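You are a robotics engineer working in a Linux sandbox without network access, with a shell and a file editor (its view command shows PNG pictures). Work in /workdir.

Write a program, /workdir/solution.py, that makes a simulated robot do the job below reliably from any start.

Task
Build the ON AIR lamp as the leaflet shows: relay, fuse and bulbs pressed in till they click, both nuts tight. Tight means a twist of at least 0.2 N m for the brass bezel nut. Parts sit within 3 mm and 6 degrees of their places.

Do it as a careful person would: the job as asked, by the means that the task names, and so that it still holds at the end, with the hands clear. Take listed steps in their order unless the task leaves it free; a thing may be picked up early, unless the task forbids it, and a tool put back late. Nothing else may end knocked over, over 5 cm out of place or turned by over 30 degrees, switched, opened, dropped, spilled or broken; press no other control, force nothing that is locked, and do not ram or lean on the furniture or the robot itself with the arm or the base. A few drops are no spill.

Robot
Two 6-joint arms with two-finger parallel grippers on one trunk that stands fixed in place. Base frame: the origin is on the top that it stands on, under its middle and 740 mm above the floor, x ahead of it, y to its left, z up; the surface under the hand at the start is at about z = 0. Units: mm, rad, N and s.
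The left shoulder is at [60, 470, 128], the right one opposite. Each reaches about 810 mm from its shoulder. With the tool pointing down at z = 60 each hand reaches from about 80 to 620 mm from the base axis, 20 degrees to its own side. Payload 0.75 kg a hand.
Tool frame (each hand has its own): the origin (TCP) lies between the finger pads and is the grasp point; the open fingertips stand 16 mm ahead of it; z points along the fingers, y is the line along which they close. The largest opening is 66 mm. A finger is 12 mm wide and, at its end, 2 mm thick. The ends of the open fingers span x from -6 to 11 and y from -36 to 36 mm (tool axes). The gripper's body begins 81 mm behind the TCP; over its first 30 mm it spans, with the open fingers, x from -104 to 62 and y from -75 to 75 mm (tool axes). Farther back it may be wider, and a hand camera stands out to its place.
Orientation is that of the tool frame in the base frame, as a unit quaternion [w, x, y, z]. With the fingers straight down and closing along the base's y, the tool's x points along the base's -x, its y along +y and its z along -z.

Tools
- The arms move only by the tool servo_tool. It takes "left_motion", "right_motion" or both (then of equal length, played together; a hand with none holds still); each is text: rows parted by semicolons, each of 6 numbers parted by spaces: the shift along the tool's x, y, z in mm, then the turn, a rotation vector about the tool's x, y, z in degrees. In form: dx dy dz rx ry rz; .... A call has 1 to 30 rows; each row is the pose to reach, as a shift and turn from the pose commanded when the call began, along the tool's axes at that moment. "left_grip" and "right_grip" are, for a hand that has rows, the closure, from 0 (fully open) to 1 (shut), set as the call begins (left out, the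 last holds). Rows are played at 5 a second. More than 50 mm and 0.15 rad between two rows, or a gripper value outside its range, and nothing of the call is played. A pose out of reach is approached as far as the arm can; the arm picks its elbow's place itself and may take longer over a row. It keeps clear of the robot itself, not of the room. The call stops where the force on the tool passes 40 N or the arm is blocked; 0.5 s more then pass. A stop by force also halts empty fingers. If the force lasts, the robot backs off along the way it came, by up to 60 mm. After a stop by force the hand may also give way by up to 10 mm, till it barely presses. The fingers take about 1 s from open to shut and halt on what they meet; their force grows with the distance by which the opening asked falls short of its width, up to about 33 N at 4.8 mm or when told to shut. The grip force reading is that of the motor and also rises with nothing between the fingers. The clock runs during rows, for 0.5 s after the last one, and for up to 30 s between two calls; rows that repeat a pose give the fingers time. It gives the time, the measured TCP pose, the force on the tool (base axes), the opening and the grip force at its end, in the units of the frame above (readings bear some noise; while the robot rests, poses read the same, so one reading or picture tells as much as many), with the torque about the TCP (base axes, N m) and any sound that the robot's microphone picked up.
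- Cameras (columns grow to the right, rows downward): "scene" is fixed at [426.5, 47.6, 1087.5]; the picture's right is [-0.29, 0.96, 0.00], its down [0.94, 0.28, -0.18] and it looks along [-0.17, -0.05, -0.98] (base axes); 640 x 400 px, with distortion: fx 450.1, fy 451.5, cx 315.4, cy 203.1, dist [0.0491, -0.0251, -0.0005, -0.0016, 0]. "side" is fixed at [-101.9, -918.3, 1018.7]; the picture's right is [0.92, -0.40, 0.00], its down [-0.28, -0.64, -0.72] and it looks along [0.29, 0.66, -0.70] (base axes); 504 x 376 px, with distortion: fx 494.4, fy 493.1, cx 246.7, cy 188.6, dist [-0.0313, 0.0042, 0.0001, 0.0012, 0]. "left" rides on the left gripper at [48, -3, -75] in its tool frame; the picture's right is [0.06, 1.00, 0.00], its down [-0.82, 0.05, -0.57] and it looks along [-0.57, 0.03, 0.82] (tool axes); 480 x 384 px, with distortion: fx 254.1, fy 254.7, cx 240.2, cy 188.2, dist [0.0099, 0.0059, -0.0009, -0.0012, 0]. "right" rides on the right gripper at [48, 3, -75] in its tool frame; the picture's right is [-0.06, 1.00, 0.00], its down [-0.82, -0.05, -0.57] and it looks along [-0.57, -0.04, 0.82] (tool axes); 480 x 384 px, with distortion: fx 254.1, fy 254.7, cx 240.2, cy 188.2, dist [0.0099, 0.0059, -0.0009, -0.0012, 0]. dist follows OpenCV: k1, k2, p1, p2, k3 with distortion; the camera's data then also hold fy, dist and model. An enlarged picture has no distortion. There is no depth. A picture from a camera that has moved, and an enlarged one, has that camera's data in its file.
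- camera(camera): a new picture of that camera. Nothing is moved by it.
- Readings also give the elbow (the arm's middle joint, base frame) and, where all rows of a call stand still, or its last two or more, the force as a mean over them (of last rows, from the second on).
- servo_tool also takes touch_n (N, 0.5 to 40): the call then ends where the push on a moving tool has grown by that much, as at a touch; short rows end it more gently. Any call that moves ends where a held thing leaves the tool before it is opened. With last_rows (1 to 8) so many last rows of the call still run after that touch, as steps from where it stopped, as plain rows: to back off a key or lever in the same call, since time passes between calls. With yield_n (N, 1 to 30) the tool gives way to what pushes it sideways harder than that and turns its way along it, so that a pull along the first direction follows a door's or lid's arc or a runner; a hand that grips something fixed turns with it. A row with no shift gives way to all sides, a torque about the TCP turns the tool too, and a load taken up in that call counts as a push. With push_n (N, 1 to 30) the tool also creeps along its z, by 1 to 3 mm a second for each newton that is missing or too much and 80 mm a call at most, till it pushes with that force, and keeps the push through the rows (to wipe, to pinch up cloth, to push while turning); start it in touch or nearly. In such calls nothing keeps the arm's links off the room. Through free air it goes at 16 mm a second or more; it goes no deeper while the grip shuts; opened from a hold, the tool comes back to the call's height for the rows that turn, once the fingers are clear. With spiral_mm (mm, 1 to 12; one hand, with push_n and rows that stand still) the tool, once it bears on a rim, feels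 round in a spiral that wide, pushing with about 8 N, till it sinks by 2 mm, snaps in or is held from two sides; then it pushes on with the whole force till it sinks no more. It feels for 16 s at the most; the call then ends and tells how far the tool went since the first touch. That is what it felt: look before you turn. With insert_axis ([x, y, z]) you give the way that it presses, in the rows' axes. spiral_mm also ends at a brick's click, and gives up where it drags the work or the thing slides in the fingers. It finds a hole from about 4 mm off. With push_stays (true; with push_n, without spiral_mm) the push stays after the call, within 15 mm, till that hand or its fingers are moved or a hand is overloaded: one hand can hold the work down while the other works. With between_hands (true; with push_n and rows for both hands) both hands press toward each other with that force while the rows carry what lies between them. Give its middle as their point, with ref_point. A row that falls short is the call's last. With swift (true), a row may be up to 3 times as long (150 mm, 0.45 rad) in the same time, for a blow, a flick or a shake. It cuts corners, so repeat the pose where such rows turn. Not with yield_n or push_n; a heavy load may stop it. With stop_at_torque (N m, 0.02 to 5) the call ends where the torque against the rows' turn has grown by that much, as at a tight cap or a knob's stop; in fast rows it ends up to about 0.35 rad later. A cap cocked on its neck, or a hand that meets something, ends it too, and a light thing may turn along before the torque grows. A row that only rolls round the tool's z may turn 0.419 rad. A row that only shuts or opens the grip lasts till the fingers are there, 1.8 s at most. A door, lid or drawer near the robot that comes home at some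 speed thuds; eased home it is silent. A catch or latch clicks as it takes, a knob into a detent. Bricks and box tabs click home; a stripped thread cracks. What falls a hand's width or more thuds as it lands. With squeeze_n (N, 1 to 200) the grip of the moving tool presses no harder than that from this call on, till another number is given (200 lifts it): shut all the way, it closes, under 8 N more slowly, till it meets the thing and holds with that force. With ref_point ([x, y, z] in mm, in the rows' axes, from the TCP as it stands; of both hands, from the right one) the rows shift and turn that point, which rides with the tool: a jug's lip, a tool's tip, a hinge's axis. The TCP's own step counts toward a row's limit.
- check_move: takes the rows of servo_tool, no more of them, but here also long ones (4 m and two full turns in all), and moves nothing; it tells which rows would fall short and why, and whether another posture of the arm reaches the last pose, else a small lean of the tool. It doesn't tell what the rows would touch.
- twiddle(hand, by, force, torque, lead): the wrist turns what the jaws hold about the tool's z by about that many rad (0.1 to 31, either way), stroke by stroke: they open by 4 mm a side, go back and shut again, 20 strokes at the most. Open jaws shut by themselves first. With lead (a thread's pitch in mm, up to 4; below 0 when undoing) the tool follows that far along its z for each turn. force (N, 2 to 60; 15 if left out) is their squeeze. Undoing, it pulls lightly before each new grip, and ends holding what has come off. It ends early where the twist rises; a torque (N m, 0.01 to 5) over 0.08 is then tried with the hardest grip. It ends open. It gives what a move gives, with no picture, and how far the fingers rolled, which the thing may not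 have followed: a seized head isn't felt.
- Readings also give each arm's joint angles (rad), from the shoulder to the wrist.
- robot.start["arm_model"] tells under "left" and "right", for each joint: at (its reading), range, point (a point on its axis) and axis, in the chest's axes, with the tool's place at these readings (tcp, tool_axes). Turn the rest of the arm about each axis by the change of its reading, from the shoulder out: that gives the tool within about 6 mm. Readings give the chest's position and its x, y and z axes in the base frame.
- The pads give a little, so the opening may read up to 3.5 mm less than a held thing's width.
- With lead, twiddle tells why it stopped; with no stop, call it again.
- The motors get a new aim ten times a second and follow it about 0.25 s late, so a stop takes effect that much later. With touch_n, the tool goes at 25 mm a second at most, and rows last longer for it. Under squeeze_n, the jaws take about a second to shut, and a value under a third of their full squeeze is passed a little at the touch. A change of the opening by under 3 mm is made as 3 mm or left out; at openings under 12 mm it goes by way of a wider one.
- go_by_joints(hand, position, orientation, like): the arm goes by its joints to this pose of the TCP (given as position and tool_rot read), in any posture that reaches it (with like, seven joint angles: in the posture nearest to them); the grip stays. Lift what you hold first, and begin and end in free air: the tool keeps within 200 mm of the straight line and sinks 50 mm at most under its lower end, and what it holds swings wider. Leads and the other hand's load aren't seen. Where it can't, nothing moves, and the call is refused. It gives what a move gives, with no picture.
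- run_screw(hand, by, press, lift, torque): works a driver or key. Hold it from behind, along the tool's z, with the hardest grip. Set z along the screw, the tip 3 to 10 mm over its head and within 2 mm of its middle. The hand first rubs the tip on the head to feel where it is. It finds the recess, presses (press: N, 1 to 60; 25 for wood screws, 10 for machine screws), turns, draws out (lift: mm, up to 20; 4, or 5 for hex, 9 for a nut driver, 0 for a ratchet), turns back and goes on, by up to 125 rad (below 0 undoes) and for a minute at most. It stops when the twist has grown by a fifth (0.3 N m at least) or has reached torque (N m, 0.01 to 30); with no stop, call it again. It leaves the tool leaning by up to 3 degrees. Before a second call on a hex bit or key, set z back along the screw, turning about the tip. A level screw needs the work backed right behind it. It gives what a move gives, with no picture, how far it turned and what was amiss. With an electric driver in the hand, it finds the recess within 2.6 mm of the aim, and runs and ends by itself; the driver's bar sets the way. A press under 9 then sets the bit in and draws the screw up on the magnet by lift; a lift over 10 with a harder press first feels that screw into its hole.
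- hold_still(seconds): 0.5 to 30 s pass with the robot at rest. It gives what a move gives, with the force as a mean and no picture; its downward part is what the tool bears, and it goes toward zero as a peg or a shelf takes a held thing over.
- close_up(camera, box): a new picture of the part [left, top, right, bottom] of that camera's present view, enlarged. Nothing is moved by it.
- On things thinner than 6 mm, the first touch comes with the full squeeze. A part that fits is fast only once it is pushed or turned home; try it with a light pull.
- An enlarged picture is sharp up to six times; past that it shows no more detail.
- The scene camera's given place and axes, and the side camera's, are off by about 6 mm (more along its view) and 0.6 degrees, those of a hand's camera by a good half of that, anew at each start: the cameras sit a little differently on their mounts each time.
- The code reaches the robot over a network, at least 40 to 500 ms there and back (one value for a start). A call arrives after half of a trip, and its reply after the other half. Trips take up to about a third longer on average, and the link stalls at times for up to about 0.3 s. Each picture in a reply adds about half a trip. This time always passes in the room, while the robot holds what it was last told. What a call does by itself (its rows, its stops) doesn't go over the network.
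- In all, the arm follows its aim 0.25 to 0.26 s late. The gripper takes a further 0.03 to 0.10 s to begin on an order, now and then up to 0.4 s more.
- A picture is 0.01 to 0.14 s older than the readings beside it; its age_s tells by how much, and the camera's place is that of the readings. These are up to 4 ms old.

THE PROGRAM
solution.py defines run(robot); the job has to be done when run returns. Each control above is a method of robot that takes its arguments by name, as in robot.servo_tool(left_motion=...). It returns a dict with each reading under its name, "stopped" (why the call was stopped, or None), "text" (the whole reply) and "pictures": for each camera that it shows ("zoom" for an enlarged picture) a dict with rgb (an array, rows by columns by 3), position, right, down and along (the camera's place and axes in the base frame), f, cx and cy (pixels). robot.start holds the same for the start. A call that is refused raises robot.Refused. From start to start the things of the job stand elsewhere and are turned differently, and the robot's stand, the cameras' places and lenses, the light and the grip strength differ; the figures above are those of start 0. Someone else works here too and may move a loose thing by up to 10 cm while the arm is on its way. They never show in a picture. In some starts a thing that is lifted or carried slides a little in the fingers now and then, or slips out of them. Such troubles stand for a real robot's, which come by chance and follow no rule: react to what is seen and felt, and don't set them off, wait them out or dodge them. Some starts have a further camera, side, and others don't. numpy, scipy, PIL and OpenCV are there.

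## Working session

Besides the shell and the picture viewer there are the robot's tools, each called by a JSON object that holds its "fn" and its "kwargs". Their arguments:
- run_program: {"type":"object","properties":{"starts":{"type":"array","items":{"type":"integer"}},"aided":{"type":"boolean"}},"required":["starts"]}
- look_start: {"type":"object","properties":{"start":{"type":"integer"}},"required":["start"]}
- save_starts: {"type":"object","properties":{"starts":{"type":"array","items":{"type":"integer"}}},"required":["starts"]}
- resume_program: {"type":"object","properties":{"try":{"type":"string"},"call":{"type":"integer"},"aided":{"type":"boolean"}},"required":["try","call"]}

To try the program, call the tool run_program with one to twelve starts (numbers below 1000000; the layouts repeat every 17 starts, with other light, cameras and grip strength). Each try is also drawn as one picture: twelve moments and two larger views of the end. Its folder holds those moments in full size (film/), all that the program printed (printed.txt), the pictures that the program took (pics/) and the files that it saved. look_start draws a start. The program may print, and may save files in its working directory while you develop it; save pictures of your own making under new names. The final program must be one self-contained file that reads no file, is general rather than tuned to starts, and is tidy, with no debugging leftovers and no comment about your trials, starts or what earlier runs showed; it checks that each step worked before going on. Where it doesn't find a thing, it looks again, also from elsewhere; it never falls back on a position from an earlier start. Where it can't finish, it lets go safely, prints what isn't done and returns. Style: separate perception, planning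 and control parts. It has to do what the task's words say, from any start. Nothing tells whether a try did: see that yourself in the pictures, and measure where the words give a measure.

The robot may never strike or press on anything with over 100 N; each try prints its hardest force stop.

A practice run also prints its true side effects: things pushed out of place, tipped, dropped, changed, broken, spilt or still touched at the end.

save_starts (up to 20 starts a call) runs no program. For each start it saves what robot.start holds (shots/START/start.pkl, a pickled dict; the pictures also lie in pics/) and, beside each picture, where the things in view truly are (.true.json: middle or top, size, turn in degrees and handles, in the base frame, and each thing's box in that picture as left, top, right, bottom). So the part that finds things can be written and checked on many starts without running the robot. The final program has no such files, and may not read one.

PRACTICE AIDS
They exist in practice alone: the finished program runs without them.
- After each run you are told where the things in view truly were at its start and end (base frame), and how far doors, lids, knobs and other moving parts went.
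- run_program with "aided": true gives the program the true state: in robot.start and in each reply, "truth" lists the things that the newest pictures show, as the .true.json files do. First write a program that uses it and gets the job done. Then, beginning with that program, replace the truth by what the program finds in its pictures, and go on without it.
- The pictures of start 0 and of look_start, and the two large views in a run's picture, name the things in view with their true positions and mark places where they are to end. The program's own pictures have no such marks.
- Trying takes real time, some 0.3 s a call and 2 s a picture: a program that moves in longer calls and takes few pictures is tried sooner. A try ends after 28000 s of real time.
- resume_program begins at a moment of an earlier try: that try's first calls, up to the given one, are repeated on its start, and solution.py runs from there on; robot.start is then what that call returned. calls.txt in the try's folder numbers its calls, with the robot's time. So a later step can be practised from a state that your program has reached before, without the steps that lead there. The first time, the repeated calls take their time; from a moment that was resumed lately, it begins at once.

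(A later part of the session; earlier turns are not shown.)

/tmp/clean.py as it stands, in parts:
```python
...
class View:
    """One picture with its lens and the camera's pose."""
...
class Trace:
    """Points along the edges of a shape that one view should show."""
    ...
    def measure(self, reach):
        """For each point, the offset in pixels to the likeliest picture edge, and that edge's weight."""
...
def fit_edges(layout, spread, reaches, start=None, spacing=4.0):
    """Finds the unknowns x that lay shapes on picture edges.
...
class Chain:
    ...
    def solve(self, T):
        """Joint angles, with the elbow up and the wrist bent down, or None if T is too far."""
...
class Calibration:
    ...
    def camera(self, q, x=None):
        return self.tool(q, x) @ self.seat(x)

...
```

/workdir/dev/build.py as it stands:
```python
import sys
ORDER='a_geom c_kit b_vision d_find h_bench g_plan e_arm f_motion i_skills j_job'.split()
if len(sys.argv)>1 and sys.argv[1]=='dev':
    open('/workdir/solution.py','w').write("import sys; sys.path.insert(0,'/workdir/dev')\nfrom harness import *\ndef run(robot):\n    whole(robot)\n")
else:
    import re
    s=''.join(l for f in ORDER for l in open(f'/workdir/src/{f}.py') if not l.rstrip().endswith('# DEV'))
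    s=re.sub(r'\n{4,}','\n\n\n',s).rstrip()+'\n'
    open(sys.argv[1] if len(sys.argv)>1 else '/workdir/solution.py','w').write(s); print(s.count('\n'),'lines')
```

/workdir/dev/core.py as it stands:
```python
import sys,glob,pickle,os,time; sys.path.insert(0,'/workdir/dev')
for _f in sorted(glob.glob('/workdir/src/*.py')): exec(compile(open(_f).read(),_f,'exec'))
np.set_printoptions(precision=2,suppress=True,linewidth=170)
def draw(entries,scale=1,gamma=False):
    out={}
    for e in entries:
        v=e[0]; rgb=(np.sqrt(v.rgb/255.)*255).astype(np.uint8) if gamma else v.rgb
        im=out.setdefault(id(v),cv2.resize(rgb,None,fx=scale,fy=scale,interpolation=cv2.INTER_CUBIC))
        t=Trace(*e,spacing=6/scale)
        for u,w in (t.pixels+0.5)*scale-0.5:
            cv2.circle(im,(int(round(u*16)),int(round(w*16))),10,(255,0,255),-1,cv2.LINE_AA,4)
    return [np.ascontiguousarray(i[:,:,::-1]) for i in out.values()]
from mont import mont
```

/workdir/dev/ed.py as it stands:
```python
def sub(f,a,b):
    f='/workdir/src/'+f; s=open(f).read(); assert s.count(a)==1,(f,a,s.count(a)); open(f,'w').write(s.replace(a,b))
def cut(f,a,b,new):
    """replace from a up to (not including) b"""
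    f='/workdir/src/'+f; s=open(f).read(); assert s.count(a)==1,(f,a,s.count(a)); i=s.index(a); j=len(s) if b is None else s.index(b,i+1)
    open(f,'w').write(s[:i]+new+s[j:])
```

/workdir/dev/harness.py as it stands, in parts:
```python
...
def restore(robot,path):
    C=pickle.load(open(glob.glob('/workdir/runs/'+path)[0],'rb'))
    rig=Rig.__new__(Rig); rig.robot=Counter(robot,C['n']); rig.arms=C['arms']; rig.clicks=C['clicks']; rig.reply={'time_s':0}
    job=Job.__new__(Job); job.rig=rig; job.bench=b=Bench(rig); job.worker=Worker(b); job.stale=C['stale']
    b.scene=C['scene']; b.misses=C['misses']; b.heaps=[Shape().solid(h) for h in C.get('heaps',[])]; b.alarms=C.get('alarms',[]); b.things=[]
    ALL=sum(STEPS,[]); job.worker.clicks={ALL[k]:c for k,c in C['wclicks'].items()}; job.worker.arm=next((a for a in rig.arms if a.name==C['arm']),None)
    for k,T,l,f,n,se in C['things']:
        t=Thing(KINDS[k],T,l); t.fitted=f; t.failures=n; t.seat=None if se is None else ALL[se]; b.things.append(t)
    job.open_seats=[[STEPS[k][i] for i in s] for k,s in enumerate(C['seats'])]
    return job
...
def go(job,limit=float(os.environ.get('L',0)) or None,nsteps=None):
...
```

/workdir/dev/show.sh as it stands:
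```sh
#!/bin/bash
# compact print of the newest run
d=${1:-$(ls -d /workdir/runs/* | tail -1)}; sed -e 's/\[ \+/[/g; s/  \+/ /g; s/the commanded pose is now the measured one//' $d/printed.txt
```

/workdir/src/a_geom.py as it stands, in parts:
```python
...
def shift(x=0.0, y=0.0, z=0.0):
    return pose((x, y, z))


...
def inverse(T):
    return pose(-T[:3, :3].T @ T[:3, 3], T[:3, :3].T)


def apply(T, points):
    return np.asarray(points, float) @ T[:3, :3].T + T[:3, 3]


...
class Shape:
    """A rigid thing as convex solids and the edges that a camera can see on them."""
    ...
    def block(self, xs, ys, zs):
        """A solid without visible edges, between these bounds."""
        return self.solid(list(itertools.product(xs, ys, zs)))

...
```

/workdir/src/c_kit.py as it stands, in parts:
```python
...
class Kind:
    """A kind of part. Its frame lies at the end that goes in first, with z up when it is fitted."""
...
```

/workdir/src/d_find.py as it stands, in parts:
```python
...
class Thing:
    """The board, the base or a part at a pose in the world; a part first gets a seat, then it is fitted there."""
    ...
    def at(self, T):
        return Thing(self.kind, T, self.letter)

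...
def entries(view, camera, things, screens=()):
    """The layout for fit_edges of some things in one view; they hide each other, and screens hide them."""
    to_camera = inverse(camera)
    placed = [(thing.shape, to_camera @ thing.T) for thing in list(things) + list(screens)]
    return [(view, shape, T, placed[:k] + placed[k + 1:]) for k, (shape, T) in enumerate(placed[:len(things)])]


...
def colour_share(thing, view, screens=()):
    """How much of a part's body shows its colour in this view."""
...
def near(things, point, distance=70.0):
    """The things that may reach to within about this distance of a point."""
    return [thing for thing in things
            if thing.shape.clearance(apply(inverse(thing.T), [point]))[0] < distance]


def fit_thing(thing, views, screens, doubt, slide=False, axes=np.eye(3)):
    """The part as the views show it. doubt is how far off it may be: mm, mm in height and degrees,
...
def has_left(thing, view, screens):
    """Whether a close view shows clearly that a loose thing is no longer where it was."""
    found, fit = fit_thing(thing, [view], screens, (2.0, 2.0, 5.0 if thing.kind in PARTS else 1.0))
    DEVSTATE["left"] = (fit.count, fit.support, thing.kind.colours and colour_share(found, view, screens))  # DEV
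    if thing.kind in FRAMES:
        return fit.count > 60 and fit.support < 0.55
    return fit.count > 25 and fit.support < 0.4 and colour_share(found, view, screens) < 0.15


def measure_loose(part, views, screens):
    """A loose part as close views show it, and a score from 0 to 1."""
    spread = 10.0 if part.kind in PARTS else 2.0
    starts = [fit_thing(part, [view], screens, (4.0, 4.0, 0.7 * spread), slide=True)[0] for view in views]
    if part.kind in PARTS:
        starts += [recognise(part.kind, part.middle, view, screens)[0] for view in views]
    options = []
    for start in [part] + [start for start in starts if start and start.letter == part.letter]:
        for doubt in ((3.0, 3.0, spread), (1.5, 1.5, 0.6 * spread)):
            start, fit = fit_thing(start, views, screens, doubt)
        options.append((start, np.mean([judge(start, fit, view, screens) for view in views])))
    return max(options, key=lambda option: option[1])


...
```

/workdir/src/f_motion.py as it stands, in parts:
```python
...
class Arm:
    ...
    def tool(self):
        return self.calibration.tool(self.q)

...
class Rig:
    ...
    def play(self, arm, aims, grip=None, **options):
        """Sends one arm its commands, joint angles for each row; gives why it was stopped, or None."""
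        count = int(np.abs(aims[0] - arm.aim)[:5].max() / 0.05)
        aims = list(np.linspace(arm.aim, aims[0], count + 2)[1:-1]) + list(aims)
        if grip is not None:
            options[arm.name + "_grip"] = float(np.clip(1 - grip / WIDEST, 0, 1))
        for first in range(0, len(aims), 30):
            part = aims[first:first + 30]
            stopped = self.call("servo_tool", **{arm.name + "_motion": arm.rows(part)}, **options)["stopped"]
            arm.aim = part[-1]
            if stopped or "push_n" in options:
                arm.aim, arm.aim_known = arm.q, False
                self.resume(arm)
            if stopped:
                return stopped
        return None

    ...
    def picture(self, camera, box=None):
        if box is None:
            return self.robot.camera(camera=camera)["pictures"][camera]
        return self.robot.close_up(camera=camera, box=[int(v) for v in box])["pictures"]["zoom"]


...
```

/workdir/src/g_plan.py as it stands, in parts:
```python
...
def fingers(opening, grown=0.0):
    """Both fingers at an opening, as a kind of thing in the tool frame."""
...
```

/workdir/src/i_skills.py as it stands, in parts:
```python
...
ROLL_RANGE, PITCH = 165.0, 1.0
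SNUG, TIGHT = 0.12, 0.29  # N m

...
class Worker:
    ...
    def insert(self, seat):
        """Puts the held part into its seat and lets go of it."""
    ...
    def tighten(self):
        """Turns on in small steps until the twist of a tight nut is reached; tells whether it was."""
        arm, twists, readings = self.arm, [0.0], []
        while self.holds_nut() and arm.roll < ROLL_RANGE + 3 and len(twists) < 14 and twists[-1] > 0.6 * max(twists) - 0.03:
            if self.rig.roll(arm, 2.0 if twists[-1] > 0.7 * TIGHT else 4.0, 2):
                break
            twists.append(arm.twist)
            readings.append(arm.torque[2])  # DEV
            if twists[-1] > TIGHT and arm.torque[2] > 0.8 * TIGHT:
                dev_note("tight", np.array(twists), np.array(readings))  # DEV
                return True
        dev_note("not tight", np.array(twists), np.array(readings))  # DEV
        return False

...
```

View /workdir/view/a.png

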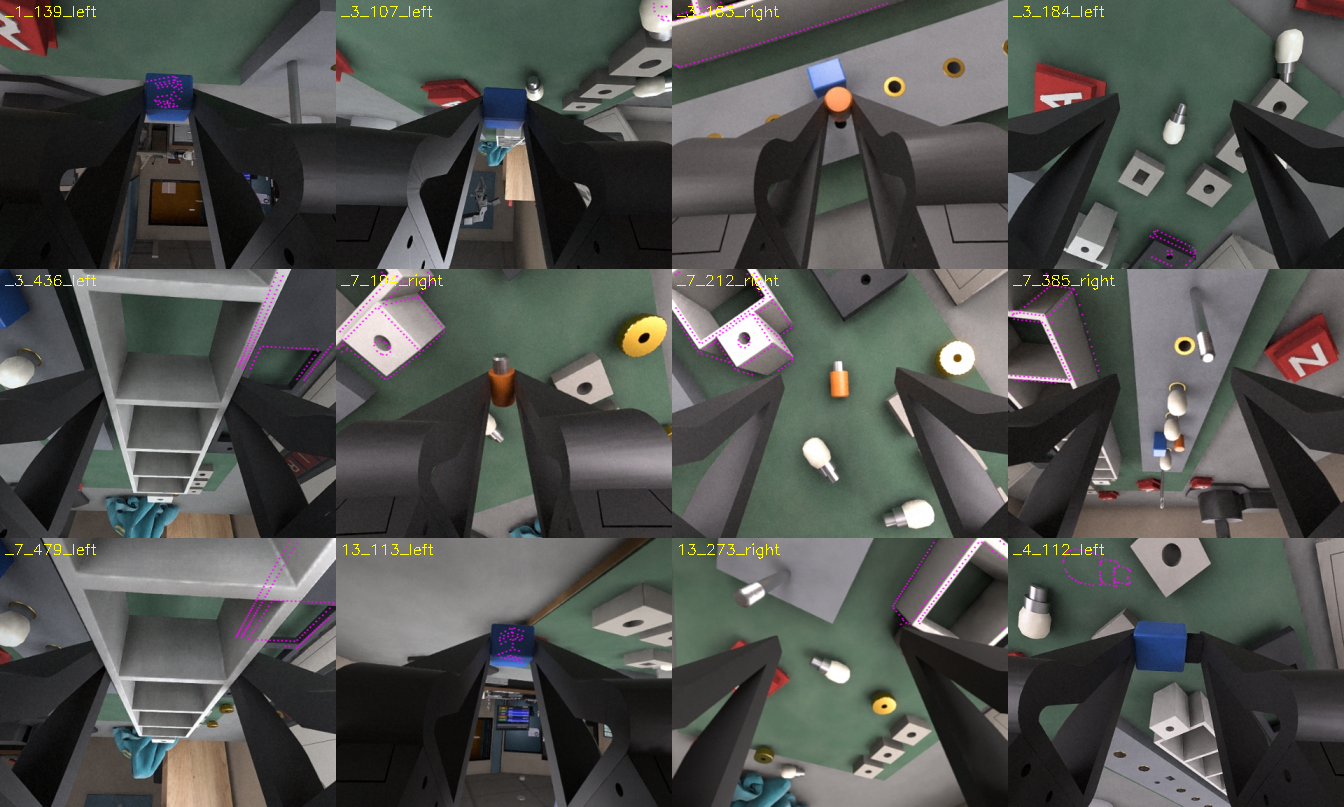

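```bash
cd /workdir; cat > /tmp/t3.py <<'E'
import sys; sys.path.insert(0,'/workdir/dev')
from harness import *
import json
class R: start=None; Refused=Exception
def load(f):
    d=json.load(open(f.replace('.png','.json'))); d['rgb']=cv2.imread(f)[:,:,::-1].copy(); return d
rng=np.random.default_rng(0); out=[]
BOX=Kind('box',Shape().block((-30,30),(-25,25),(-10,35)),1,0)
def stats(t,v,scr):
    tr=Trace(*entries(v,v.T,[t],scr)[0])
    if len(tr)<(60 if t.kind in FRAMES else 25): return None
    dist=np.median(np.linalg.norm(apply(t.T,tr.points)-v.T[:3,3],axis=1)); sc=v.focal[0]/dist
    r=[np.mean(tr.measure(max(k*sc,3))[1]>0.15) for k in (2,3.5)]
    def layout(x): return [entries(v,v.T,[t.at(shift(*x[:3])@t.T)],scr)[0]]
    fit=fit_edges(layout,(3,3,3),np.maximum(np.array([5,4,3,2.5])*sc,3))
    return [len(tr),dist]+r+[fit.support,colour_share(t,v,scr) if t.kind.colours else 0]
for run in sys.argv[1:]:
    run='/workdir/runs/'+run
    calls=[l.split() for l in open(run+'/calls.txt') if l[0].isdigit()]
    cams=[int(c[0]) for c in calls if c[-1] in('camera','close_up')]
    pics=[f for f in sorted(glob.glob(run+'/pics/*.png'),key=lambda f:int(os.path.basename(f).split('_')[0])) if not os.path.basename(f).startswith('000')]
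    cks=sorted(glob.glob(run+'/ck*.pkl'))
    for a,b in zip(cks,cks[1:]):
        ja=restore(R,a[14:]); jb=restore(R,b[14:]); na,nb=int(a[-8:-4]),int(b[-8:-4])
        if ja.stale or next(s for s in ja.open_seats if s)[0].kind in FRAMES or run.endswith('030_start1') and na>60: continue
        stay=[t for t in ja.bench.things[2:] if not t.fitted and any(np.allclose(t.T,u.T) for u in jb.bench.things)]
        for c,f in zip(cams,pics):
            if na<c<=nb and ('left' in f or 'right' in f):
                arm=jb.rig.arms['right' in f]; v=View(load(f)); q=arm.chain.solve(v.given@inverse(arm.calibration.mount))
                v.T=arm.calibration.camera(q); tool=arm.calibration.tool(q)
                v.screens=[Thing(fingers(w,1.5),tool) for w in (66,40,18)]+[Thing(BOX,tool)]
                for t in near(stay,v.T[:3,3],260):
                    scr=v.screens+[o for o in ja.bench.things[1:] if o is not t]
                    s=stats(t,v,scr)
                    if s: out.append((t.kind.name,0,run[-11:]+os.path.basename(f),s))
                    ang=rng.uniform(0,7); d=rng.uniform(30,100)
                    s=stats(t.at(shift(d*np.cos(ang),d*np.sin(ang))@t.T),v,scr)
                    if s: out.append((t.kind.name,1,run[-11:]+os.path.basename(f),s))
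pickle.dump(out,open('/tmp/o3.pkl','wb'))
for k in ('grid','bezel','lens','bulb','nut','fuse'):
    for m in (0,1):
        S=np.array([o[3] for o in out if o[0]==k and o[1]==m])
        if len(S): print(k,m,len(S),*[np.percentile(S[:,j],(0,2,10,50) if not m else (25,50,75,90)) for j in (2,3,4,5)])
E
time python /tmp/t3.py 030_start3 030_start7 030_start10 030_start11 030_start13 029_start2 029_start4 029_start6 029_start9
```

```text
grid 0 94 [0.54 0.6  0.71 1.  ] [0.83 0.88 0.98 1.  ] [0.76 0.83 0.94 1.  ] [0. 0. 0. 0.]
grid 1 86 [0.2  0.37 0.55 0.78] [0.26 0.44 0.63 0.8 ] [0.21 0.34 0.45 0.62] [0. 0. 0. 0.]
bezel 0 40 [0.4  0.51 0.56 0.81] [0.56 0.61 0.72 0.96] [0.37 0.49 0.57 0.93] [0. 0. 0. 0.]
bezel 1 36 [0.19 0.33 0.42 0.59] [0.29 0.4  0.5  0.65] [0.23 0.3  0.37 0.57] [0. 0. 0. 0.]
lens 0 144 [0.38 0.51 0.7  0.98] [0.6 0.7 0.9 1. ] [0.36 0.47 0.63 0.93] [0.   0.   0.   0.79]
lens 1 145 [0.   0.09 0.24 0.47] [0.01 0.12 0.3  0.57] [0.   0.08 0.21 0.38] [0.   0.   0.   0.32]
bulb 0 75 [0.   0.2  0.56 0.81] [0.   0.29 0.74 0.94] [0.   0.22 0.55 0.88] [0.   0.   0.61 0.94]
bulb 1 45 [0.   0.04 0.27 0.52] [0.   0.07 0.34 0.63] [0.   0.03 0.19 0.43] [0.   0.   0.01 0.79]
nut 0 59 [0.39 0.46 0.57 0.88] [0.6  0.63 0.8  1.  ] [0.48 0.68 0.89 0.99] [0.82 0.89 0.94 0.99]
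nut 1 32 [0.   0.11 0.26 0.43] [0.   0.13 0.35 0.58] [0.   0.08 0.23 0.38] [0.   0.   0.38 0.68]
real	0m29.967s
user	0m29.980s
sys	0m0.180s
```

```bash
cd /workdir; cat > /tmp/e.py <<'E'
import sys; sys.path.insert(0,'/workdir/dev')
from ed import *
cut('d_find.py','    fit = None_never' if 0 else '    found, fit = fit_thing(thing, [view], screens, (2.0, 2.0, 5.0 if thing.kind in PARTS else 1.0))','def measure_loose(part','''    def layout(x):
        return entries(view, view.T, [thing.at(shift(*x) @ thing.T)], screens)
    points = Trace(*layout(np.zeros(3))[0]).points
    if len(points) < (25 if thing.kind in PARTS else 60):
        return False
    scale = view.focal[0] / np.median(np.linalg.norm(apply(thing.T, points) - view.T[:3, 3], axis=1))
    fit = fit_edges(layout, (3.0, 3.0, 3.0), np.maximum(scale * np.array([5, 4, 3, 2.5]), 3))
    return fit.support < (0.62 if thing.kind is GRID else 0.34) and not (
        thing.kind.colours and colour_share(thing, view, screens) > 0.15)


''')
E
python /tmp/e.py; cat > solution.py <<'E'
import sys; sys.path.insert(0,'/workdir/dev')
from harness import *
def run(robot):
    go(restore(robot,'030_start7/ck0687.pkl'))
E
```

```text
(no output)
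```

{"fn": "resume_program", "kwargs": {"try": "030_start7", "call": 687, "aided": true}}

```text
start 7: the program ran to its end; ended at 1812 s after 261 calls; force stops 0; side effects: none; picture: runs/031_start7/film.png
truly, at the start (base frame, mm): white reflector grid middle [370.0, 35.0, 32.0], turned -90.0 degrees; red letter lens middle [152.0, -309.0, 11.0], turned 7.0 degrees; red letter lens middle [147.0, -78.0, 11.0], turned 53.0 degrees; red letter lens middle [286.0, 331.0, 21.0], turned 123.0 degrees; red letter lens middle [417.0, 492.0, 11.0], turned -71.0 degrees; red letter lens middle [147.0, 340.0, 11.0], turned 81.0 degrees; black lamp bezel middle [463.0, 35.0, 22.0], turned -90.0 degrees; blue tally relay middle [336.0, 262.0, 19.0], turned 123.0 degrees; orange fuse carrier middle [473.0, -158.0, 17.0], turned -18.0 degrees; push-in bulb middle [493.0, 279.0, 19.0], turned -81.0 degrees; push-in bulb middle [491.0, 323.0, 19.0], turned -96.0 degrees; push-in bulb middle [416.0, 253.0, 19.0], turned -137.0 degrees; push-in bulb middle [361.0, -220.0, 19.0], turned -90.0 degrees; push-in bulb middle [392.0, -291.0, 19.0], turned 163.0 degrees; brass bezel nut middle [489.0, -210.0, 17.0], turned 42.0 degrees; brass bezel nut middle [494.0, -328.0, 17.0], turned -156.0 degrees
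truly, at the end (base frame, mm): white reflector grid middle [257.0, 34.0, 48.0], turned -90.0 degrees; red letter lens middle [258.0, 154.0, 71.0], turned -91.0 degrees; red letter lens middle [257.0, 106.0, 71.0], turned 90.0 degrees; red letter lens middle [257.0, 10.0, 71.0], turned -91.0 degrees; red letter lens middle [256.0, -38.0, 71.0], turned 89.0 degrees; red letter lens middle [255.0, -87.0, 71.0], turned -90.0 degrees; black lamp bezel middle [256.0, 33.0, 73.0], turned -91.0 degrees; blue tally relay middle [268.0, 58.0, 35.0], turned 90.0 degrees; push-in bulb middle [257.0, 106.0, 37.0], turned 147.0 degrees; push-in bulb middle [257.0, 154.0, 37.0], turned -138.0 degrees; push-in bulb middle [256.0, 10.0, 37.0], turned 133.0 degrees; push-in bulb middle [255.0, -86.0, 37.0], turned -148.0 degrees; brass bezel nut middle [258.0, 192.0, 83.0], turned 54.0 degrees; brass bezel nut middle [255.0, -124.0, 83.0], turned 160.0 degrees; teal t-shirt middle [319.0, -534.0, 36.0], its own corners (two of the hem, then the upper outer ends) [[395.0, -537.0, 1.0], [312.0, -563.0, 2.0], [292.0, -445.0, 10.0], [374.0, -600.0, 1.0]], the middle of its top edge [236.0, -476.0, 2.0], 17% lying open
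```

```bash
cd /workdir; bash dev/show.sh runs/031_start7 | grep -vE "^ #.*(hover|examine|in hand)|plan|grasp off|frame |survey|resume" | cut -c1-170 | sed 's/stopped in row//; s/servo_tool//; s/the torque grew by the amount asked/TORQ/; s/on stud nut score//' | head -90
```

```text
ck 687 SEAT nut [0. 158.] t=0
 seat [0.24 0.12] 0.85 39
 lined up 0.47 6 sunk 1.28 [0.65 0.54] [-1.8 -5.2 0.8]
 inserted [-0.3 0.5 6.07] 0.38 [5. 15.7 -1.9]
 seat [-0.35 0.04] 1.0 46
 #6 inspect nut score 0.90 moved [-0. 0. 6.1] [0.2 0. 0. ] cal 0.4/0.01(0.98,108)
 height 6.08 
 #7  0.93 moved [0.2 -0.6 -0.1] [-0. 0. 0.] 
 #8  0.89 moved [-0.2 0.2 -0.1] [-0. -0. 0.] 
 centred 1.19 6 [0.54 -0.79 -0.17]
 stroke 164.76 0.1 -0.03 24.8 [0.48 0.36 -0.59]
 #9  0.91 moved [0.4 0.1 -0. ] [-0. -0. 0.] 
 centred 0.5 1 [-0.21 -0.56 -0.21]
 stroke 164.88 -0.02 -0.04 23.4 [-0.65 -0.21 -0.66]
 #10  0.88 moved [-1.8 0.4 0. ] [-0. -0. 0.] 
 centred 0.36 1 [0.37 0.05 -0.05]
 stroke 165.01 -0.01 -0.07 23.0 [0.07 0.04 -0.52]
 #11  0.89 moved [-0.5 0.1 -0.1] [-0. -0. 0.] 
 centred 0.41 6 [-0.16 -0.06 -0.28]
 stroke 165.1 0.02 -0.07 24.5 [-0.1 0.19 -0.51]
 #12  0.87 moved [-0.2 0.1 -0. ] [-0. -0. 0.] 
 centred 0.69 6 [0.91 -0.24 0.1 ]
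 stroke 164.99 0.02 -0.06 24.8 [0.34 0.33 -0.56]
 #13  0.90 moved [0. -0.1 -0. ] [-0. -0. 0.] 
 centred 0.42 6 [0.29 -0.06 0.03]
 stroke 164.49 0.1 0.04 23.0 [-0.08 0.14 -0.24]
 #14  0.91 moved [0.1 -0.1 0. ] [-0. -0. 0.] 
 centred 0.52 5 [0.15 0.44 0.52]
 [1579 ]  20 (left hand): TORQ;  
 stroke 85.42 -0.01 -0.05 23.0 [0.86 0.97 -0.25]
 tight [0. 0.15 0.27 0.25 0.24 0.33] [0.16 0.24 0.22 0.21 0.31]
 seat [-0.58 -0.19] 0.87 147
 #15 inspect nut score 0.91 moved [-0.1 0.1 0.1] [0.7 -0.9 0. ] cal 0.6/0.09(0.92,85)
 height 0.25 
ck 829 SEAT nut [0. -158.] t=1594
 seat [-0.29 -0.29] 0.99 134
 lined up 0.43 2 sunk 5.42 [-0.46 -0.2 ] [-0.4 -1.4 1.9]
 inserted [-0.1 -0.13 6.18] 0.21 [3.7 6.3 0.7]
 seat [-0.38 -0.05] 0.95 131
 #21 inspect nut score 0.92 moved [0.1 -0. 5.8] [0.4 0.2 0. ] cal 0.4/0.09(0.96,215)
 height 5.83 
 #22  0.92 moved [-0.2 -0.2 0. ] [0. -0. -0.] 
 #23  0.91 moved [-0.1 0.2 -0.1] [0. -0. 0.] 
 centred 0.55 0 [-0.11 -0.38 -0.93]
 stroke 164.72 0.01 -0.01 24.8 [-1.13 -0.22 -0.94]
 #24  0.89 moved [-1.2 -0.3 0. ] [0. -0. 0.] 
 centred 0.35 1 [0.12 1.22 0.37]
 stroke 164.51 0.04 0.01 23.0 [-1.13 -0.12 -1.09]
 #25  0.89 moved [-0.9 -0.1 0. ] [0. -0. 0.] 
 centred 0.55 0 [0.18 0.51 -0.14]
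 stroke 164.73 0.06 0.01 23.0 [-0.34 0.77 -0.78]
 #26  0.87 moved [-0.2 -0.2 0. ] [0. -0. 0.] 
 centred 0.54 3 [-0.62 -0.84 -1.52]
 stroke 164.81 0.02 -0.02 23.0 [-0.58 1.03 -0.23]
 #27  0.90 moved [-1. -0.1 0. ] [0. -0. 0.] 
 centred 0.59 2 [0.01 -0.24 -0.53]
 stroke 164.61 0.03 0.01 24.5 [-0.02 -0.11 -0.41]
 #28  0.89 moved [-0.2 0.1 -0. ] [0. -0. 0.] 
 centred 0.64 4 [0.11 0.59 -0.03]
 stroke 164.81 0.04 -0.0 24.8 [-0.04 -0.09 -0.29]
 #29  0.88 moved [-0.1 -0.1 0. ] [0. -0. 0.] 
 centred 0.68 3 [-0.25 0.06 -0.25]
 [1796 ]  18 (right hand): TORQ;  
 stroke 56.61 -0.01 -0.01 23.0 [0.21 -0.1 -0.15]
 tight [0. 0.32] [0.3]
 seat [-0.92 -0.5 ] 0.96 275
 #30 inspect nut score 0.90 moved [0. 0. 0.3] [0.2 -0.6 0. ] cal 0.8/0.15(0.89,184)
 height 0.32 
The lamp is built.
real 827 cpu 16
 
```

```bash
cd /workdir; cat > /tmp/e.py <<'E'
import sys; sys.path.insert(0,'/workdir/dev')
from ed import *
sub('i_skills.py','SNUG, TIGHT = 0.12, 0.29','SNUG, TIGHT = 0.12, 0.32')
sub('i_skills.py','arm.torque[2] > 0.8 * TIGHT','arm.torque[2] > 0.87 * TIGHT')
sub('i_skills.py','''        arm, twists, readings = self.arm, [0.0], []
''','''        arm, twists = self.arm, [0.0]
        readings = []  # DEV
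''')
E
python /tmp/e.py; python dev/build.py dev; cat > dev/sum.sh <<'E'
#!/bin/bash
for d in /workdir/runs/$1_*; do echo "== ${d##*/}"; bash /workdir/dev/show.sh $d | grep -E "Setback|LAMP|left the tool|limit|While|real|Not done|built|no click|tight|Trace|Error|pressed|crack|thud" | sed 's/stopped in row//; s/servo_tool//; s/(the readings are from after the stop)//; s/Setback: /S: /' | cut -c1-150 | uniq -c | sed 's/^ *1 //'; done
E
```

```text
(no output)
```

{"fn": "run_program", "kwargs": {"starts": [0,5,8,12,15,16], "aided": true}}

```text
start 0: the program ran to its end; ended at 923 s after 454 calls; force stops 0; side effects: none; picture: runs/032_start0/film.png
truly, at the start (base frame, mm): white reflector grid middle [370.0, -65.0, 32.0], turned -90.0 degrees; red letter lens middle [263.0, -352.0, 21.0], turned -14.0 degrees; red letter lens middle [165.0, -181.0, 16.0], turned -85.0 degrees; red letter lens middle [257.0, 288.0, 21.0], turned 73.0 degrees; red letter lens middle [370.0, 227.0, 21.0], turned 77.0 degrees; red letter lens middle [153.0, 124.0, 11.0], turned -88.0 degrees; black lamp bezel middle [463.0, -65.0, 22.0], turned -90.0 degrees; blue tally relay middle [415.0, 353.0, 13.0], turned -59.0 degrees; orange fuse carrier middle [365.0, -278.0, 17.0], turned 142.0 degrees; push-in bulb middle [341.0, 374.0, 9.0], turned -150.0 degrees; push-in bulb middle [348.0, 319.0, 19.0], turned -147.0 degrees; push-in bulb middle [496.0, 319.0, 19.0], turned -119.0 degrees; push-in bulb middle [455.0, -298.0, 18.0], turned 68.0 degrees; push-in bulb middle [475.0, -396.0, 19.0], turned 175.0 degrees; brass bezel nut middle [371.0, -442.0, 17.0], turned -18.0 degrees; brass bezel nut middle [492.0, -332.0, 17.0], turned 176.0 degrees
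truly, at the end (base frame, mm): white reflector grid middle [370.0, -65.0, 32.0], turned -90.0 degrees; red letter lens middle [263.0, -352.0, 21.0], turned -14.0 degrees; red letter lens middle [164.0, -181.0, 16.0], turned -86.0 degrees; red letter lens middle [257.0, 288.0, 21.0], turned 73.0 degrees; red letter lens middle [370.0, 227.0, 21.0], turned 77.0 degrees; red letter lens middle [153.0, 124.0, 11.0], turned -88.0 degrees; black lamp bezel middle [463.0, -65.0, 22.0], turned -90.0 degrees; blue tally relay middle [272.0, -41.0, 35.0], turned 89.0 degrees; orange fuse carrier middle [246.0, -41.0, 32.0], turned -161.0 degrees; push-in bulb middle [260.0, 55.0, 37.0], turned -135.0 degrees; push-in bulb middle [260.0, -89.0, 37.0], turned 91.0 degrees; push-in bulb middle [260.0, 7.0, 37.0], turned 165.0 degrees; push-in bulb middle [455.0, -298.0, 18.0], turned 68.0 degrees; push-in bulb middle [260.0, -137.0, 37.0], turned 135.0 degrees; brass bezel nut middle [371.0, -442.0, 17.0], turned -18.0 degrees; brass bezel nut middle [492.0, -332.0, 17.0], turned 176.0 degrees

start 5: the program ran to its end; ended at 1548 s after 927 calls; force stops 0; side effects: none; picture: runs/032_start5/film.png
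truly, at the start (base frame, mm): white reflector grid middle [351.0, 68.0, 32.0], turned -87.0 degrees; red letter lens middle [224.0, -324.0, 21.0], turned -166.0 degrees; red letter lens middle [152.0, -80.0, 15.0], turned 50.0 degrees; red letter lens middle [173.0, 256.0, 17.0], turned -179.0 degrees; red letter lens middle [512.0, 420.0, 19.0], turned -166.0 degrees; red letter lens middle [251.0, 353.0, 21.0], turned 8.0 degrees; black lamp bezel middle [463.0, 35.0, 22.0], turned -90.0 degrees; blue tally relay middle [330.0, 457.0, 9.0], turned 88.0 degrees; orange fuse carrier middle [469.0, -182.0, 17.0], turned 172.0 degrees; push-in bulb middle [350.0, 374.0, 19.0], turned -104.0 degrees; push-in bulb middle [310.0, 355.0, 19.0], turned -165.0 degrees; push-in bulb middle [383.0, 381.0, 19.0], turned 177.0 degrees; push-in bulb middle [427.0, -171.0, 19.0], turned -103.0 degrees; push-in bulb middle [403.0, -264.0, 19.0], turned -97.0 degrees; brass bezel nut middle [504.0, -234.0, 17.0], turned -103.0 degrees; brass bezel nut middle [417.0, -374.0, 10.0], turned -160.0 degrees
truly, at the end (base frame, mm): white reflector grid middle [257.0, 34.0, 48.0], turned -91.0 degrees; red letter lens middle [259.0, 154.0, 71.0], turned 89.0 degrees; red letter lens middle [258.0, 106.0, 71.0], turned 89.0 degrees; red letter lens middle [256.0, 10.0, 71.0], turned -91.0 degrees; red letter lens middle [257.0, -38.0, 71.0], turned 89.0 degrees; red letter lens middle [255.0, -86.0, 71.0], turned -91.0 degrees; black lamp bezel middle [257.0, 33.0, 73.0], turned -91.0 degrees; blue tally relay middle [270.0, 58.0, 35.0], turned -91.0 degrees; orange fuse carrier middle [244.0, 58.0, 32.0], turned 163.0 degrees; push-in bulb middle [259.0, 106.0, 37.0], turned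 -166.0 degrees; push-in bulb middle [258.0, 10.0, 37.0], turned 164.0 degrees; push-in bulb middle [260.0, 154.0, 37.0], turned -121.0 degrees; push-in bulb middle [257.0, -38.0, 37.0], turned 179.0 degrees; push-in bulb middle [256.0, -86.0, 37.0], turned 119.0 degrees; brass bezel nut middle [504.0, -234.0, 17.0], turned -103.0 degrees; brass bezel nut middle [255.0, -124.0, 83.0], turned 115.0 degrees

start 8: the program ran to its end; ended at 341 s after 191 calls; force stops 0; side effects: none; picture: runs/032_start8/film.png
truly, at the start (base frame, mm): white reflector grid middle [362.0, 44.0, 32.0], turned -90.0 degrees; red letter lens middle [169.0, -288.0, 17.0], turned -23.0 degrees; red letter lens middle [283.0, -371.0, 19.0], turned 160.0 degrees; red letter lens middle [221.0, 305.0, 21.0], turned 2.0 degrees; red letter lens middle [306.0, 288.0, 21.0], turned 17.0 degrees; red letter lens middle [245.0, 375.0, 21.0], turned -90.0 degrees; black lamp bezel middle [463.0, 35.0, 22.0], turned -90.0 degrees; blue tally relay middle [511.0, 394.0, 17.0], turned 74.0 degrees; orange fuse carrier middle [461.0, -197.0, 17.0], turned -121.0 degrees; push-in bulb middle [346.0, 460.0, 8.0], turned 61.0 degrees; push-in bulb middle [375.0, 402.0, 19.0], turned -116.0 degrees; push-in bulb middle [448.0, 472.0, 9.0], turned 113.0 degrees; push-in bulb middle [451.0, -251.0, 30.0], turned 101.0 degrees; push-in bulb middle [340.0, -153.0, 19.0], turned 173.0 degrees; brass bezel nut middle [389.0, -177.0, 17.0], turned -18.0 degrees; brass bezel nut middle [404.0, -239.0, 17.0], turned -9.0 degrees
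truly, at the end (base frame, mm): white reflector grid middle [362.0, 44.0, 32.0], turned -90.0 degrees; red letter lens middle [169.0, -288.0, 17.0], turned -23.0 degrees; red letter lens middle [283.0, -371.0, 19.0], turned 160.0 degrees; red letter lens middle [221.0, 305.0, 21.0], turned 2.0 degrees; red letter lens middle [306.0, 288.0, 21.0], turned 17.0 degrees; red letter lens middle [245.0, 375.0, 21.0], turned -90.0 degrees; black lamp bezel middle [463.0, 35.0, 22.0], turned -90.0 degrees; blue tally relay middle [272.0, 59.0, 35.0], turned 90.0 degrees; orange fuse carrier middle [461.0, -197.0, 17.0], turned -121.0 degrees; push-in bulb middle [346.0, 460.0, 8.0], turned 61.0 degrees; push-in bulb middle [375.0, 402.0, 19.0], turned -116.0 degrees; push-in bulb middle [448.0, 472.0, 9.0], turned 113.0 degrees; push-in bulb middle [451.0, -251.0, 30.0], turned 101.0 degrees; push-in bulb middle [340.0, -153.0, 19.0], turned 173.0 degrees; brass bezel nut middle [389.0, -177.0, 17.0], turned -18.0 degrees; brass bezel nut middle [404.0, -239.0, 17.0], turned -9.0 degrees

start 12: the program ran to its end; ended at 1564 s after 901 calls; force stops 4, the hardest at 46 N; side effects: none; picture: runs/032_start12/film.png
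truly, at the start (base frame, mm): white reflector grid middle [370.0, 35.0, 32.0], turned -90.0 degrees; red letter lens middle [214.0, -341.0, 21.0], turned -44.0 degrees; red letter lens middle [178.0, -212.0, 19.0], turned 24.0 degrees; red letter lens middle [219.0, 272.0, 21.0], turned -57.0 degrees; red letter lens middle [389.0, 379.0, 21.0], turned 9.0 degrees; red letter lens middle [263.0, 361.0, 21.0], turned 16.0 degrees; black lamp bezel middle [463.0, 35.0, 22.0], turned -90.0 degrees; blue tally relay middle [480.0, 239.0, 19.0], turned -9.0 degrees; orange fuse carrier middle [305.0, -205.0, 17.0], turned 176.0 degrees; push-in bulb middle [445.0, 345.0, 35.0], turned 119.0 degrees; push-in bulb middle [334.0, 264.0, 19.0], turned -82.0 degrees; push-in bulb middle [454.0, 481.0, 9.0], turned -130.0 degrees; push-in bulb middle [497.0, -351.0, 19.0], turned -63.0 degrees; push-in bulb middle [450.0, -358.0, 19.0], turned 154.0 degrees; brass bezel nut middle [503.0, -207.0, 17.0], turned 138.0 degrees; brass bezel nut middle [364.0, -339.0, 17.0], turned 54.0 degrees
truly, at the end (base frame, mm): white reflector grid middle [265.0, -37.0, 48.0], turned -91.0 degrees; red letter lens middle [263.0, -157.0, 71.0], turned -91.0 degrees; red letter lens middle [264.0, -109.0, 71.0], turned 89.0 degrees; red letter lens middle [266.0, -13.0, 71.0], turned 89.0 degrees; red letter lens middle [266.0, 34.0, 71.0], turned -91.0 degrees; red letter lens middle [268.0, 82.0, 71.0], turned 89.0 degrees; black lamp bezel middle [466.0, 35.0, 22.0], turned -90.0 degrees; blue tally relay middle [277.0, -13.0, 35.0], turned 89.0 degrees; orange fuse carrier middle [251.0, -12.0, 32.0], turned -172.0 degrees; push-in bulb middle [266.0, 35.0, 37.0], turned 73.0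 degrees; push-in bulb middle [264.0, -61.0, 37.0], turned 133.0 degrees; push-in bulb middle [267.0, 83.0, 38.0], turned -112.0 degrees; push-in bulb middle [263.0, -108.0, 37.0], turned -169.0 degrees; push-in bulb middle [262.0, -156.0, 37.0], turned 130.0 degrees; brass bezel nut middle [503.0, -208.0, 17.0], turned 138.0 degrees; brass bezel nut middle [364.0, -340.0, 17.0], turned 54.0 degrees

start 15: the program ran to its end; ended at 2200 s after 1066 calls; force stops 0; side effects: none; picture: runs/032_start15/film.png
truly, at the start (base frame, mm): white reflector grid middle [370.0, 35.0, 32.0], turned -90.0 degrees; red letter lens middle [147.0, -287.0, 11.0], turned 169.0 degrees; red letter lens middle [212.0, -207.0, 21.0], turned -11.0 degrees; red letter lens middle [159.0, 211.0, 13.0], turned 93.0 degrees; red letter lens middle [420.0, 491.0, 11.0], turned 130.0 degrees; red letter lens middle [231.0, 352.0, 21.0], turned 79.0 degrees; black lamp bezel middle [463.0, 35.0, 22.0], turned -90.0 degrees; blue tally relay middle [374.0, 431.0, 19.0], turned -44.0 degrees; orange fuse carrier middle [324.0, -202.0, 17.0], turned 170.0 degrees; push-in bulb middle [359.0, 485.0, 9.0], turned 3.0 degrees; push-in bulb middle [450.0, 260.0, 19.0], turned -50.0 degrees; push-in bulb middle [312.0, 489.0, 9.0], turned -107.0 degrees; push-in bulb middle [339.0, -407.0, 9.0], turned 96.0 degrees; push-in bulb middle [314.0, -311.0, 19.0], turned -61.0 degrees; brass bezel nut middle [372.0, -169.0, 17.0], turned 130.0 degrees; brass bezel nut middle [398.0, -371.0, 12.0], turned -44.0 degrees
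truly, at the end (base frame, mm): white reflector grid middle [253.0, 35.0, 48.0], turned -91.0 degrees; red letter lens middle [255.0, 155.0, 71.0], turned 89.0 degrees; red letter lens middle [254.0, 107.0, 71.0], turned 89.0 degrees; red letter lens middle [253.0, 10.0, 71.0], turned -91.0 degrees; red letter lens middle [252.0, -38.0, 71.0], turned 89.0 degrees; red letter lens middle [251.0, -85.0, 71.0], turned -91.0 degrees; black lamp bezel middle [253.0, 34.0, 73.0], turned -91.0 degrees; blue tally relay middle [266.0, 58.0, 35.0], turned 89.0 degrees; orange fuse carrier middle [240.0, 59.0, 32.0], turned -125.0 degrees; push-in bulb middle [254.0, 106.0, 37.0], turned 174.0 degrees; push-in bulb middle [253.0, 10.0, 37.0], turned -156.0 degrees; push-in bulb middle [255.0, 154.0, 37.0], turned -120.0 degrees; push-in bulb middle [252.0, -86.0, 37.0], turned 62.0 degrees; push-in bulb middle [252.0, -38.0, 37.0], turned -150.0 degrees; brass bezel nut middle [255.0, 192.0, 83.0], turned 28.0 degrees; brass bezel nut middle [251.0, -124.0, 83.0], turned -52.0 degrees

start 16: the program ran to its end; ended at 2014 s after 998 calls; force stops 1, the hardest at 40 N; side effects: none; picture: runs/032_start16/film.png
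truly, at the start (base frame, mm): white reflector grid middle [370.0, -65.0, 32.0], turned -90.0 degrees; red letter lens middle [280.0, -432.0, 21.0], turned -13.0 degrees; red letter lens middle [200.0, -417.0, 21.0], turned 93.0 degrees; red letter lens middle [170.0, 166.0, 17.0], turned -177.0 degrees; red letter lens middle [468.0, 341.0, 19.0], turned 62.0 degrees; red letter lens middle [151.0, 90.0, 11.0], turned 24.0 degrees; black lamp bezel middle [463.0, -65.0, 22.0], turned -90.0 degrees; blue tally relay middle [385.0, 201.0, 19.0], turned 82.0 degrees; orange fuse carrier middle [539.0, -411.0, 7.0], turned 72.0 degrees; push-in bulb middle [345.0, 196.0, 19.0], turned 168.0 degrees; push-in bulb middle [329.0, 327.0, 19.0], turned 151.0 degrees; push-in bulb middle [418.0, 148.0, 19.0], turned -170.0 degrees; push-in bulb middle [417.0, -431.0, 19.0], turned -170.0 degrees; push-in bulb middle [398.0, -477.0, 11.0], turned -112.0 degrees; brass bezel nut middle [287.0, -292.0, 17.0], turned 99.0 degrees; brass bezel nut middle [381.0, -377.0, 17.0], turned 118.0 degrees
truly, at the end (base frame, mm): white reflector grid middle [264.0, -69.0, 48.0], turned -92.0 degrees; red letter lens middle [260.0, -189.0, 71.0], turned 88.0 degrees; red letter lens middle [262.0, -141.0, 71.0], turned 88.0 degrees; red letter lens middle [265.0, -44.0, 71.0], turned 88.0 degrees; red letter lens middle [267.0, 4.0, 71.0], turned -92.0 degrees; red letter lens middle [268.0, 51.0, 71.0], turned 88.0 degrees; black lamp bezel middle [463.0, -63.0, 22.0], turned -89.0 degrees; blue tally relay middle [277.0, -45.0, 35.0], turned 88.0 degrees; orange fuse carrier middle [251.0, -44.0, 32.0], turned 17.0 degrees; push-in bulb middle [267.0, 3.0, 37.0], turned 163.0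 degrees; push-in bulb middle [264.0, -93.0, 37.0], turned 53.0 degrees; push-in bulb middle [262.0, -141.0, 37.0], turned -167.0 degrees; push-in bulb middle [268.0, 51.0, 37.0], turned -136.0 degrees; brass bezel nut middle [287.0, -291.0, 17.0], turned 99.0 degrees; brass bezel nut middle [381.0, -376.0, 17.0], turned 118.0 degrees; teal t-shirt middle [319.0, -634.0, 36.0], its own corners (two of the hem, then the upper outer ends) [[395.0, -637.0, 1.0], [312.0, -663.0, 2.0], [291.0, -545.0, 10.0], [374.0, -700.0, 1.0]], the middle of its top edge [236.0, -576.0, 2.0], 17% lying open
```

```bash
cd /workdir; ls; cat dev/sum.sh; cat dev/show.sh; wc -l src/*; bash dev/sum.sh 032 2>&1 | cut -c1-260 | head -120
```

```text
dev
pics
runs
shots
solution.py
src
src_old
start0
view
#!/bin/bash
for d in /workdir/runs/$1_*; do echo "== ${d##*/}"; bash /workdir/dev/show.sh $d | grep -E "Setback|LAMP|left the tool|limit|While|real|Not done|built|no click|tight|Trace|Error|pressed|crack|thud" | sed 's/stopped in row//; s/servo_tool//; s/(the readings are from after the stop)//; s/Setback: /S: /' | cut -c1-150 | uniq -c | sed 's/^ *1 //'; done
#!/bin/bash
# compact print of the newest run
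d=${1:-$(ls -d /workdir/runs/* | tail -1)}; sed -e 's/\[ \+/[/g; s/  \+/ /g; s/the commanded pose is now the measured one//' $d/printed.txt
   195 src/a_geom.py
   186 src/b_vision.py
   170 src/c_kit.py
   400 src/d_find.py
   141 src/e_arm.py
   257 src/f_motion.py
   375 src/g_plan.py
   288 src/h_bench.py
   379 src/i_skills.py
   102 src/j_job.py
    37 src/z_dev.py
  2530 total
== 032_start0
      8 S: the bulb cannot be taken where it lies.
ck 454 Not done: bulb, grid, lens A, lens N, lens I, lens O, lens R, bezel, nut, nut.
real 958 cpu 107
== 032_start12
 [238 ]  5 (left hand): the force on the tool passed its limit at 42 N ;  
S: the arm was stopped:  5 (left hand): the force on the tool passed its limit at 42 N ; .
 [708 ]  5 (left hand): the force on the tool passed its limit at 44 N ;  
 [726 ]  4 (left hand): the force on the tool passed its limit at 46 N ;  
S: the arm was stopped:  4 (left hand): the force on the tool passed its limit at 46 N ; .
 LAMP MOVED [2.81 -36.63 0. 0. 0. -0.43]
 [751 ]  4 (left hand): the force on the tool passed its limit at 45 N ;  
S: the arm was stopped:  4 (left hand): the force on the tool passed its limit at 45 N ; .
 LAMP MOVED [2.79 -35.51 0. 0. 0. -0.63]
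      2 S: the bezel does not go into its seat.
      5 S: the bezel cannot be taken where it lies.
ck 901 Not done: bezel, nut, nut.
real 2269 cpu 129
== 032_start15
S: the lens I has been moved.
S: the bulb is not in its seat.
S: the bulb cannot be put down as it is held.
 tight [0. 0.32 0.36] [0.26 0.31]
 LAMP MOVED [-1.5 -0.55 0. 0. 0. -0.54]
 LAMP MOVED [-1.29 0.04 0. 0. 0. -0.47]
 tight [0. 0.25 0.29 0.28 0.37] [0.25 0.3 0.31 0.4 ]
The lamp is built.
real 2603 cpu 131
== 032_start16
 [734 ]  24 (left hand): the force on the tool passed its limit at 40 N ;  
S: the arm was stopped:  24 (left hand): the force on the tool passed its limit at 40 N ; .
 LAMP MOVED [4.1 -4.38 0. 0. 0. -1.74]
      3 S: the bezel does not go into its seat.
      4 S: the bezel cannot be taken where it lies.
ck 998 Not done: bezel, nut, nut.
real 3032 cpu 133
== 032_start5
S: the nut cannot be taken where it lies.
S: the nut has slipped out of the fingers.
 not tight [0. 0.16 -0.01] [0.15 -0.01]
 tight [0. 0.48] [0.41]
      5 S: the nut cannot be taken where it lies.
ck 927 Not done: nut.
real 1780 cpu 115
== 032_start8
      7 S: the fuse cannot be taken where it lies.
ck 191 Not done: fuse, bulb, bulb, bulb, bulb, bulb, grid, lens A, lens N, lens I, lens O, lens R, bezel, nut, nut.
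real 384 cpu 58
```

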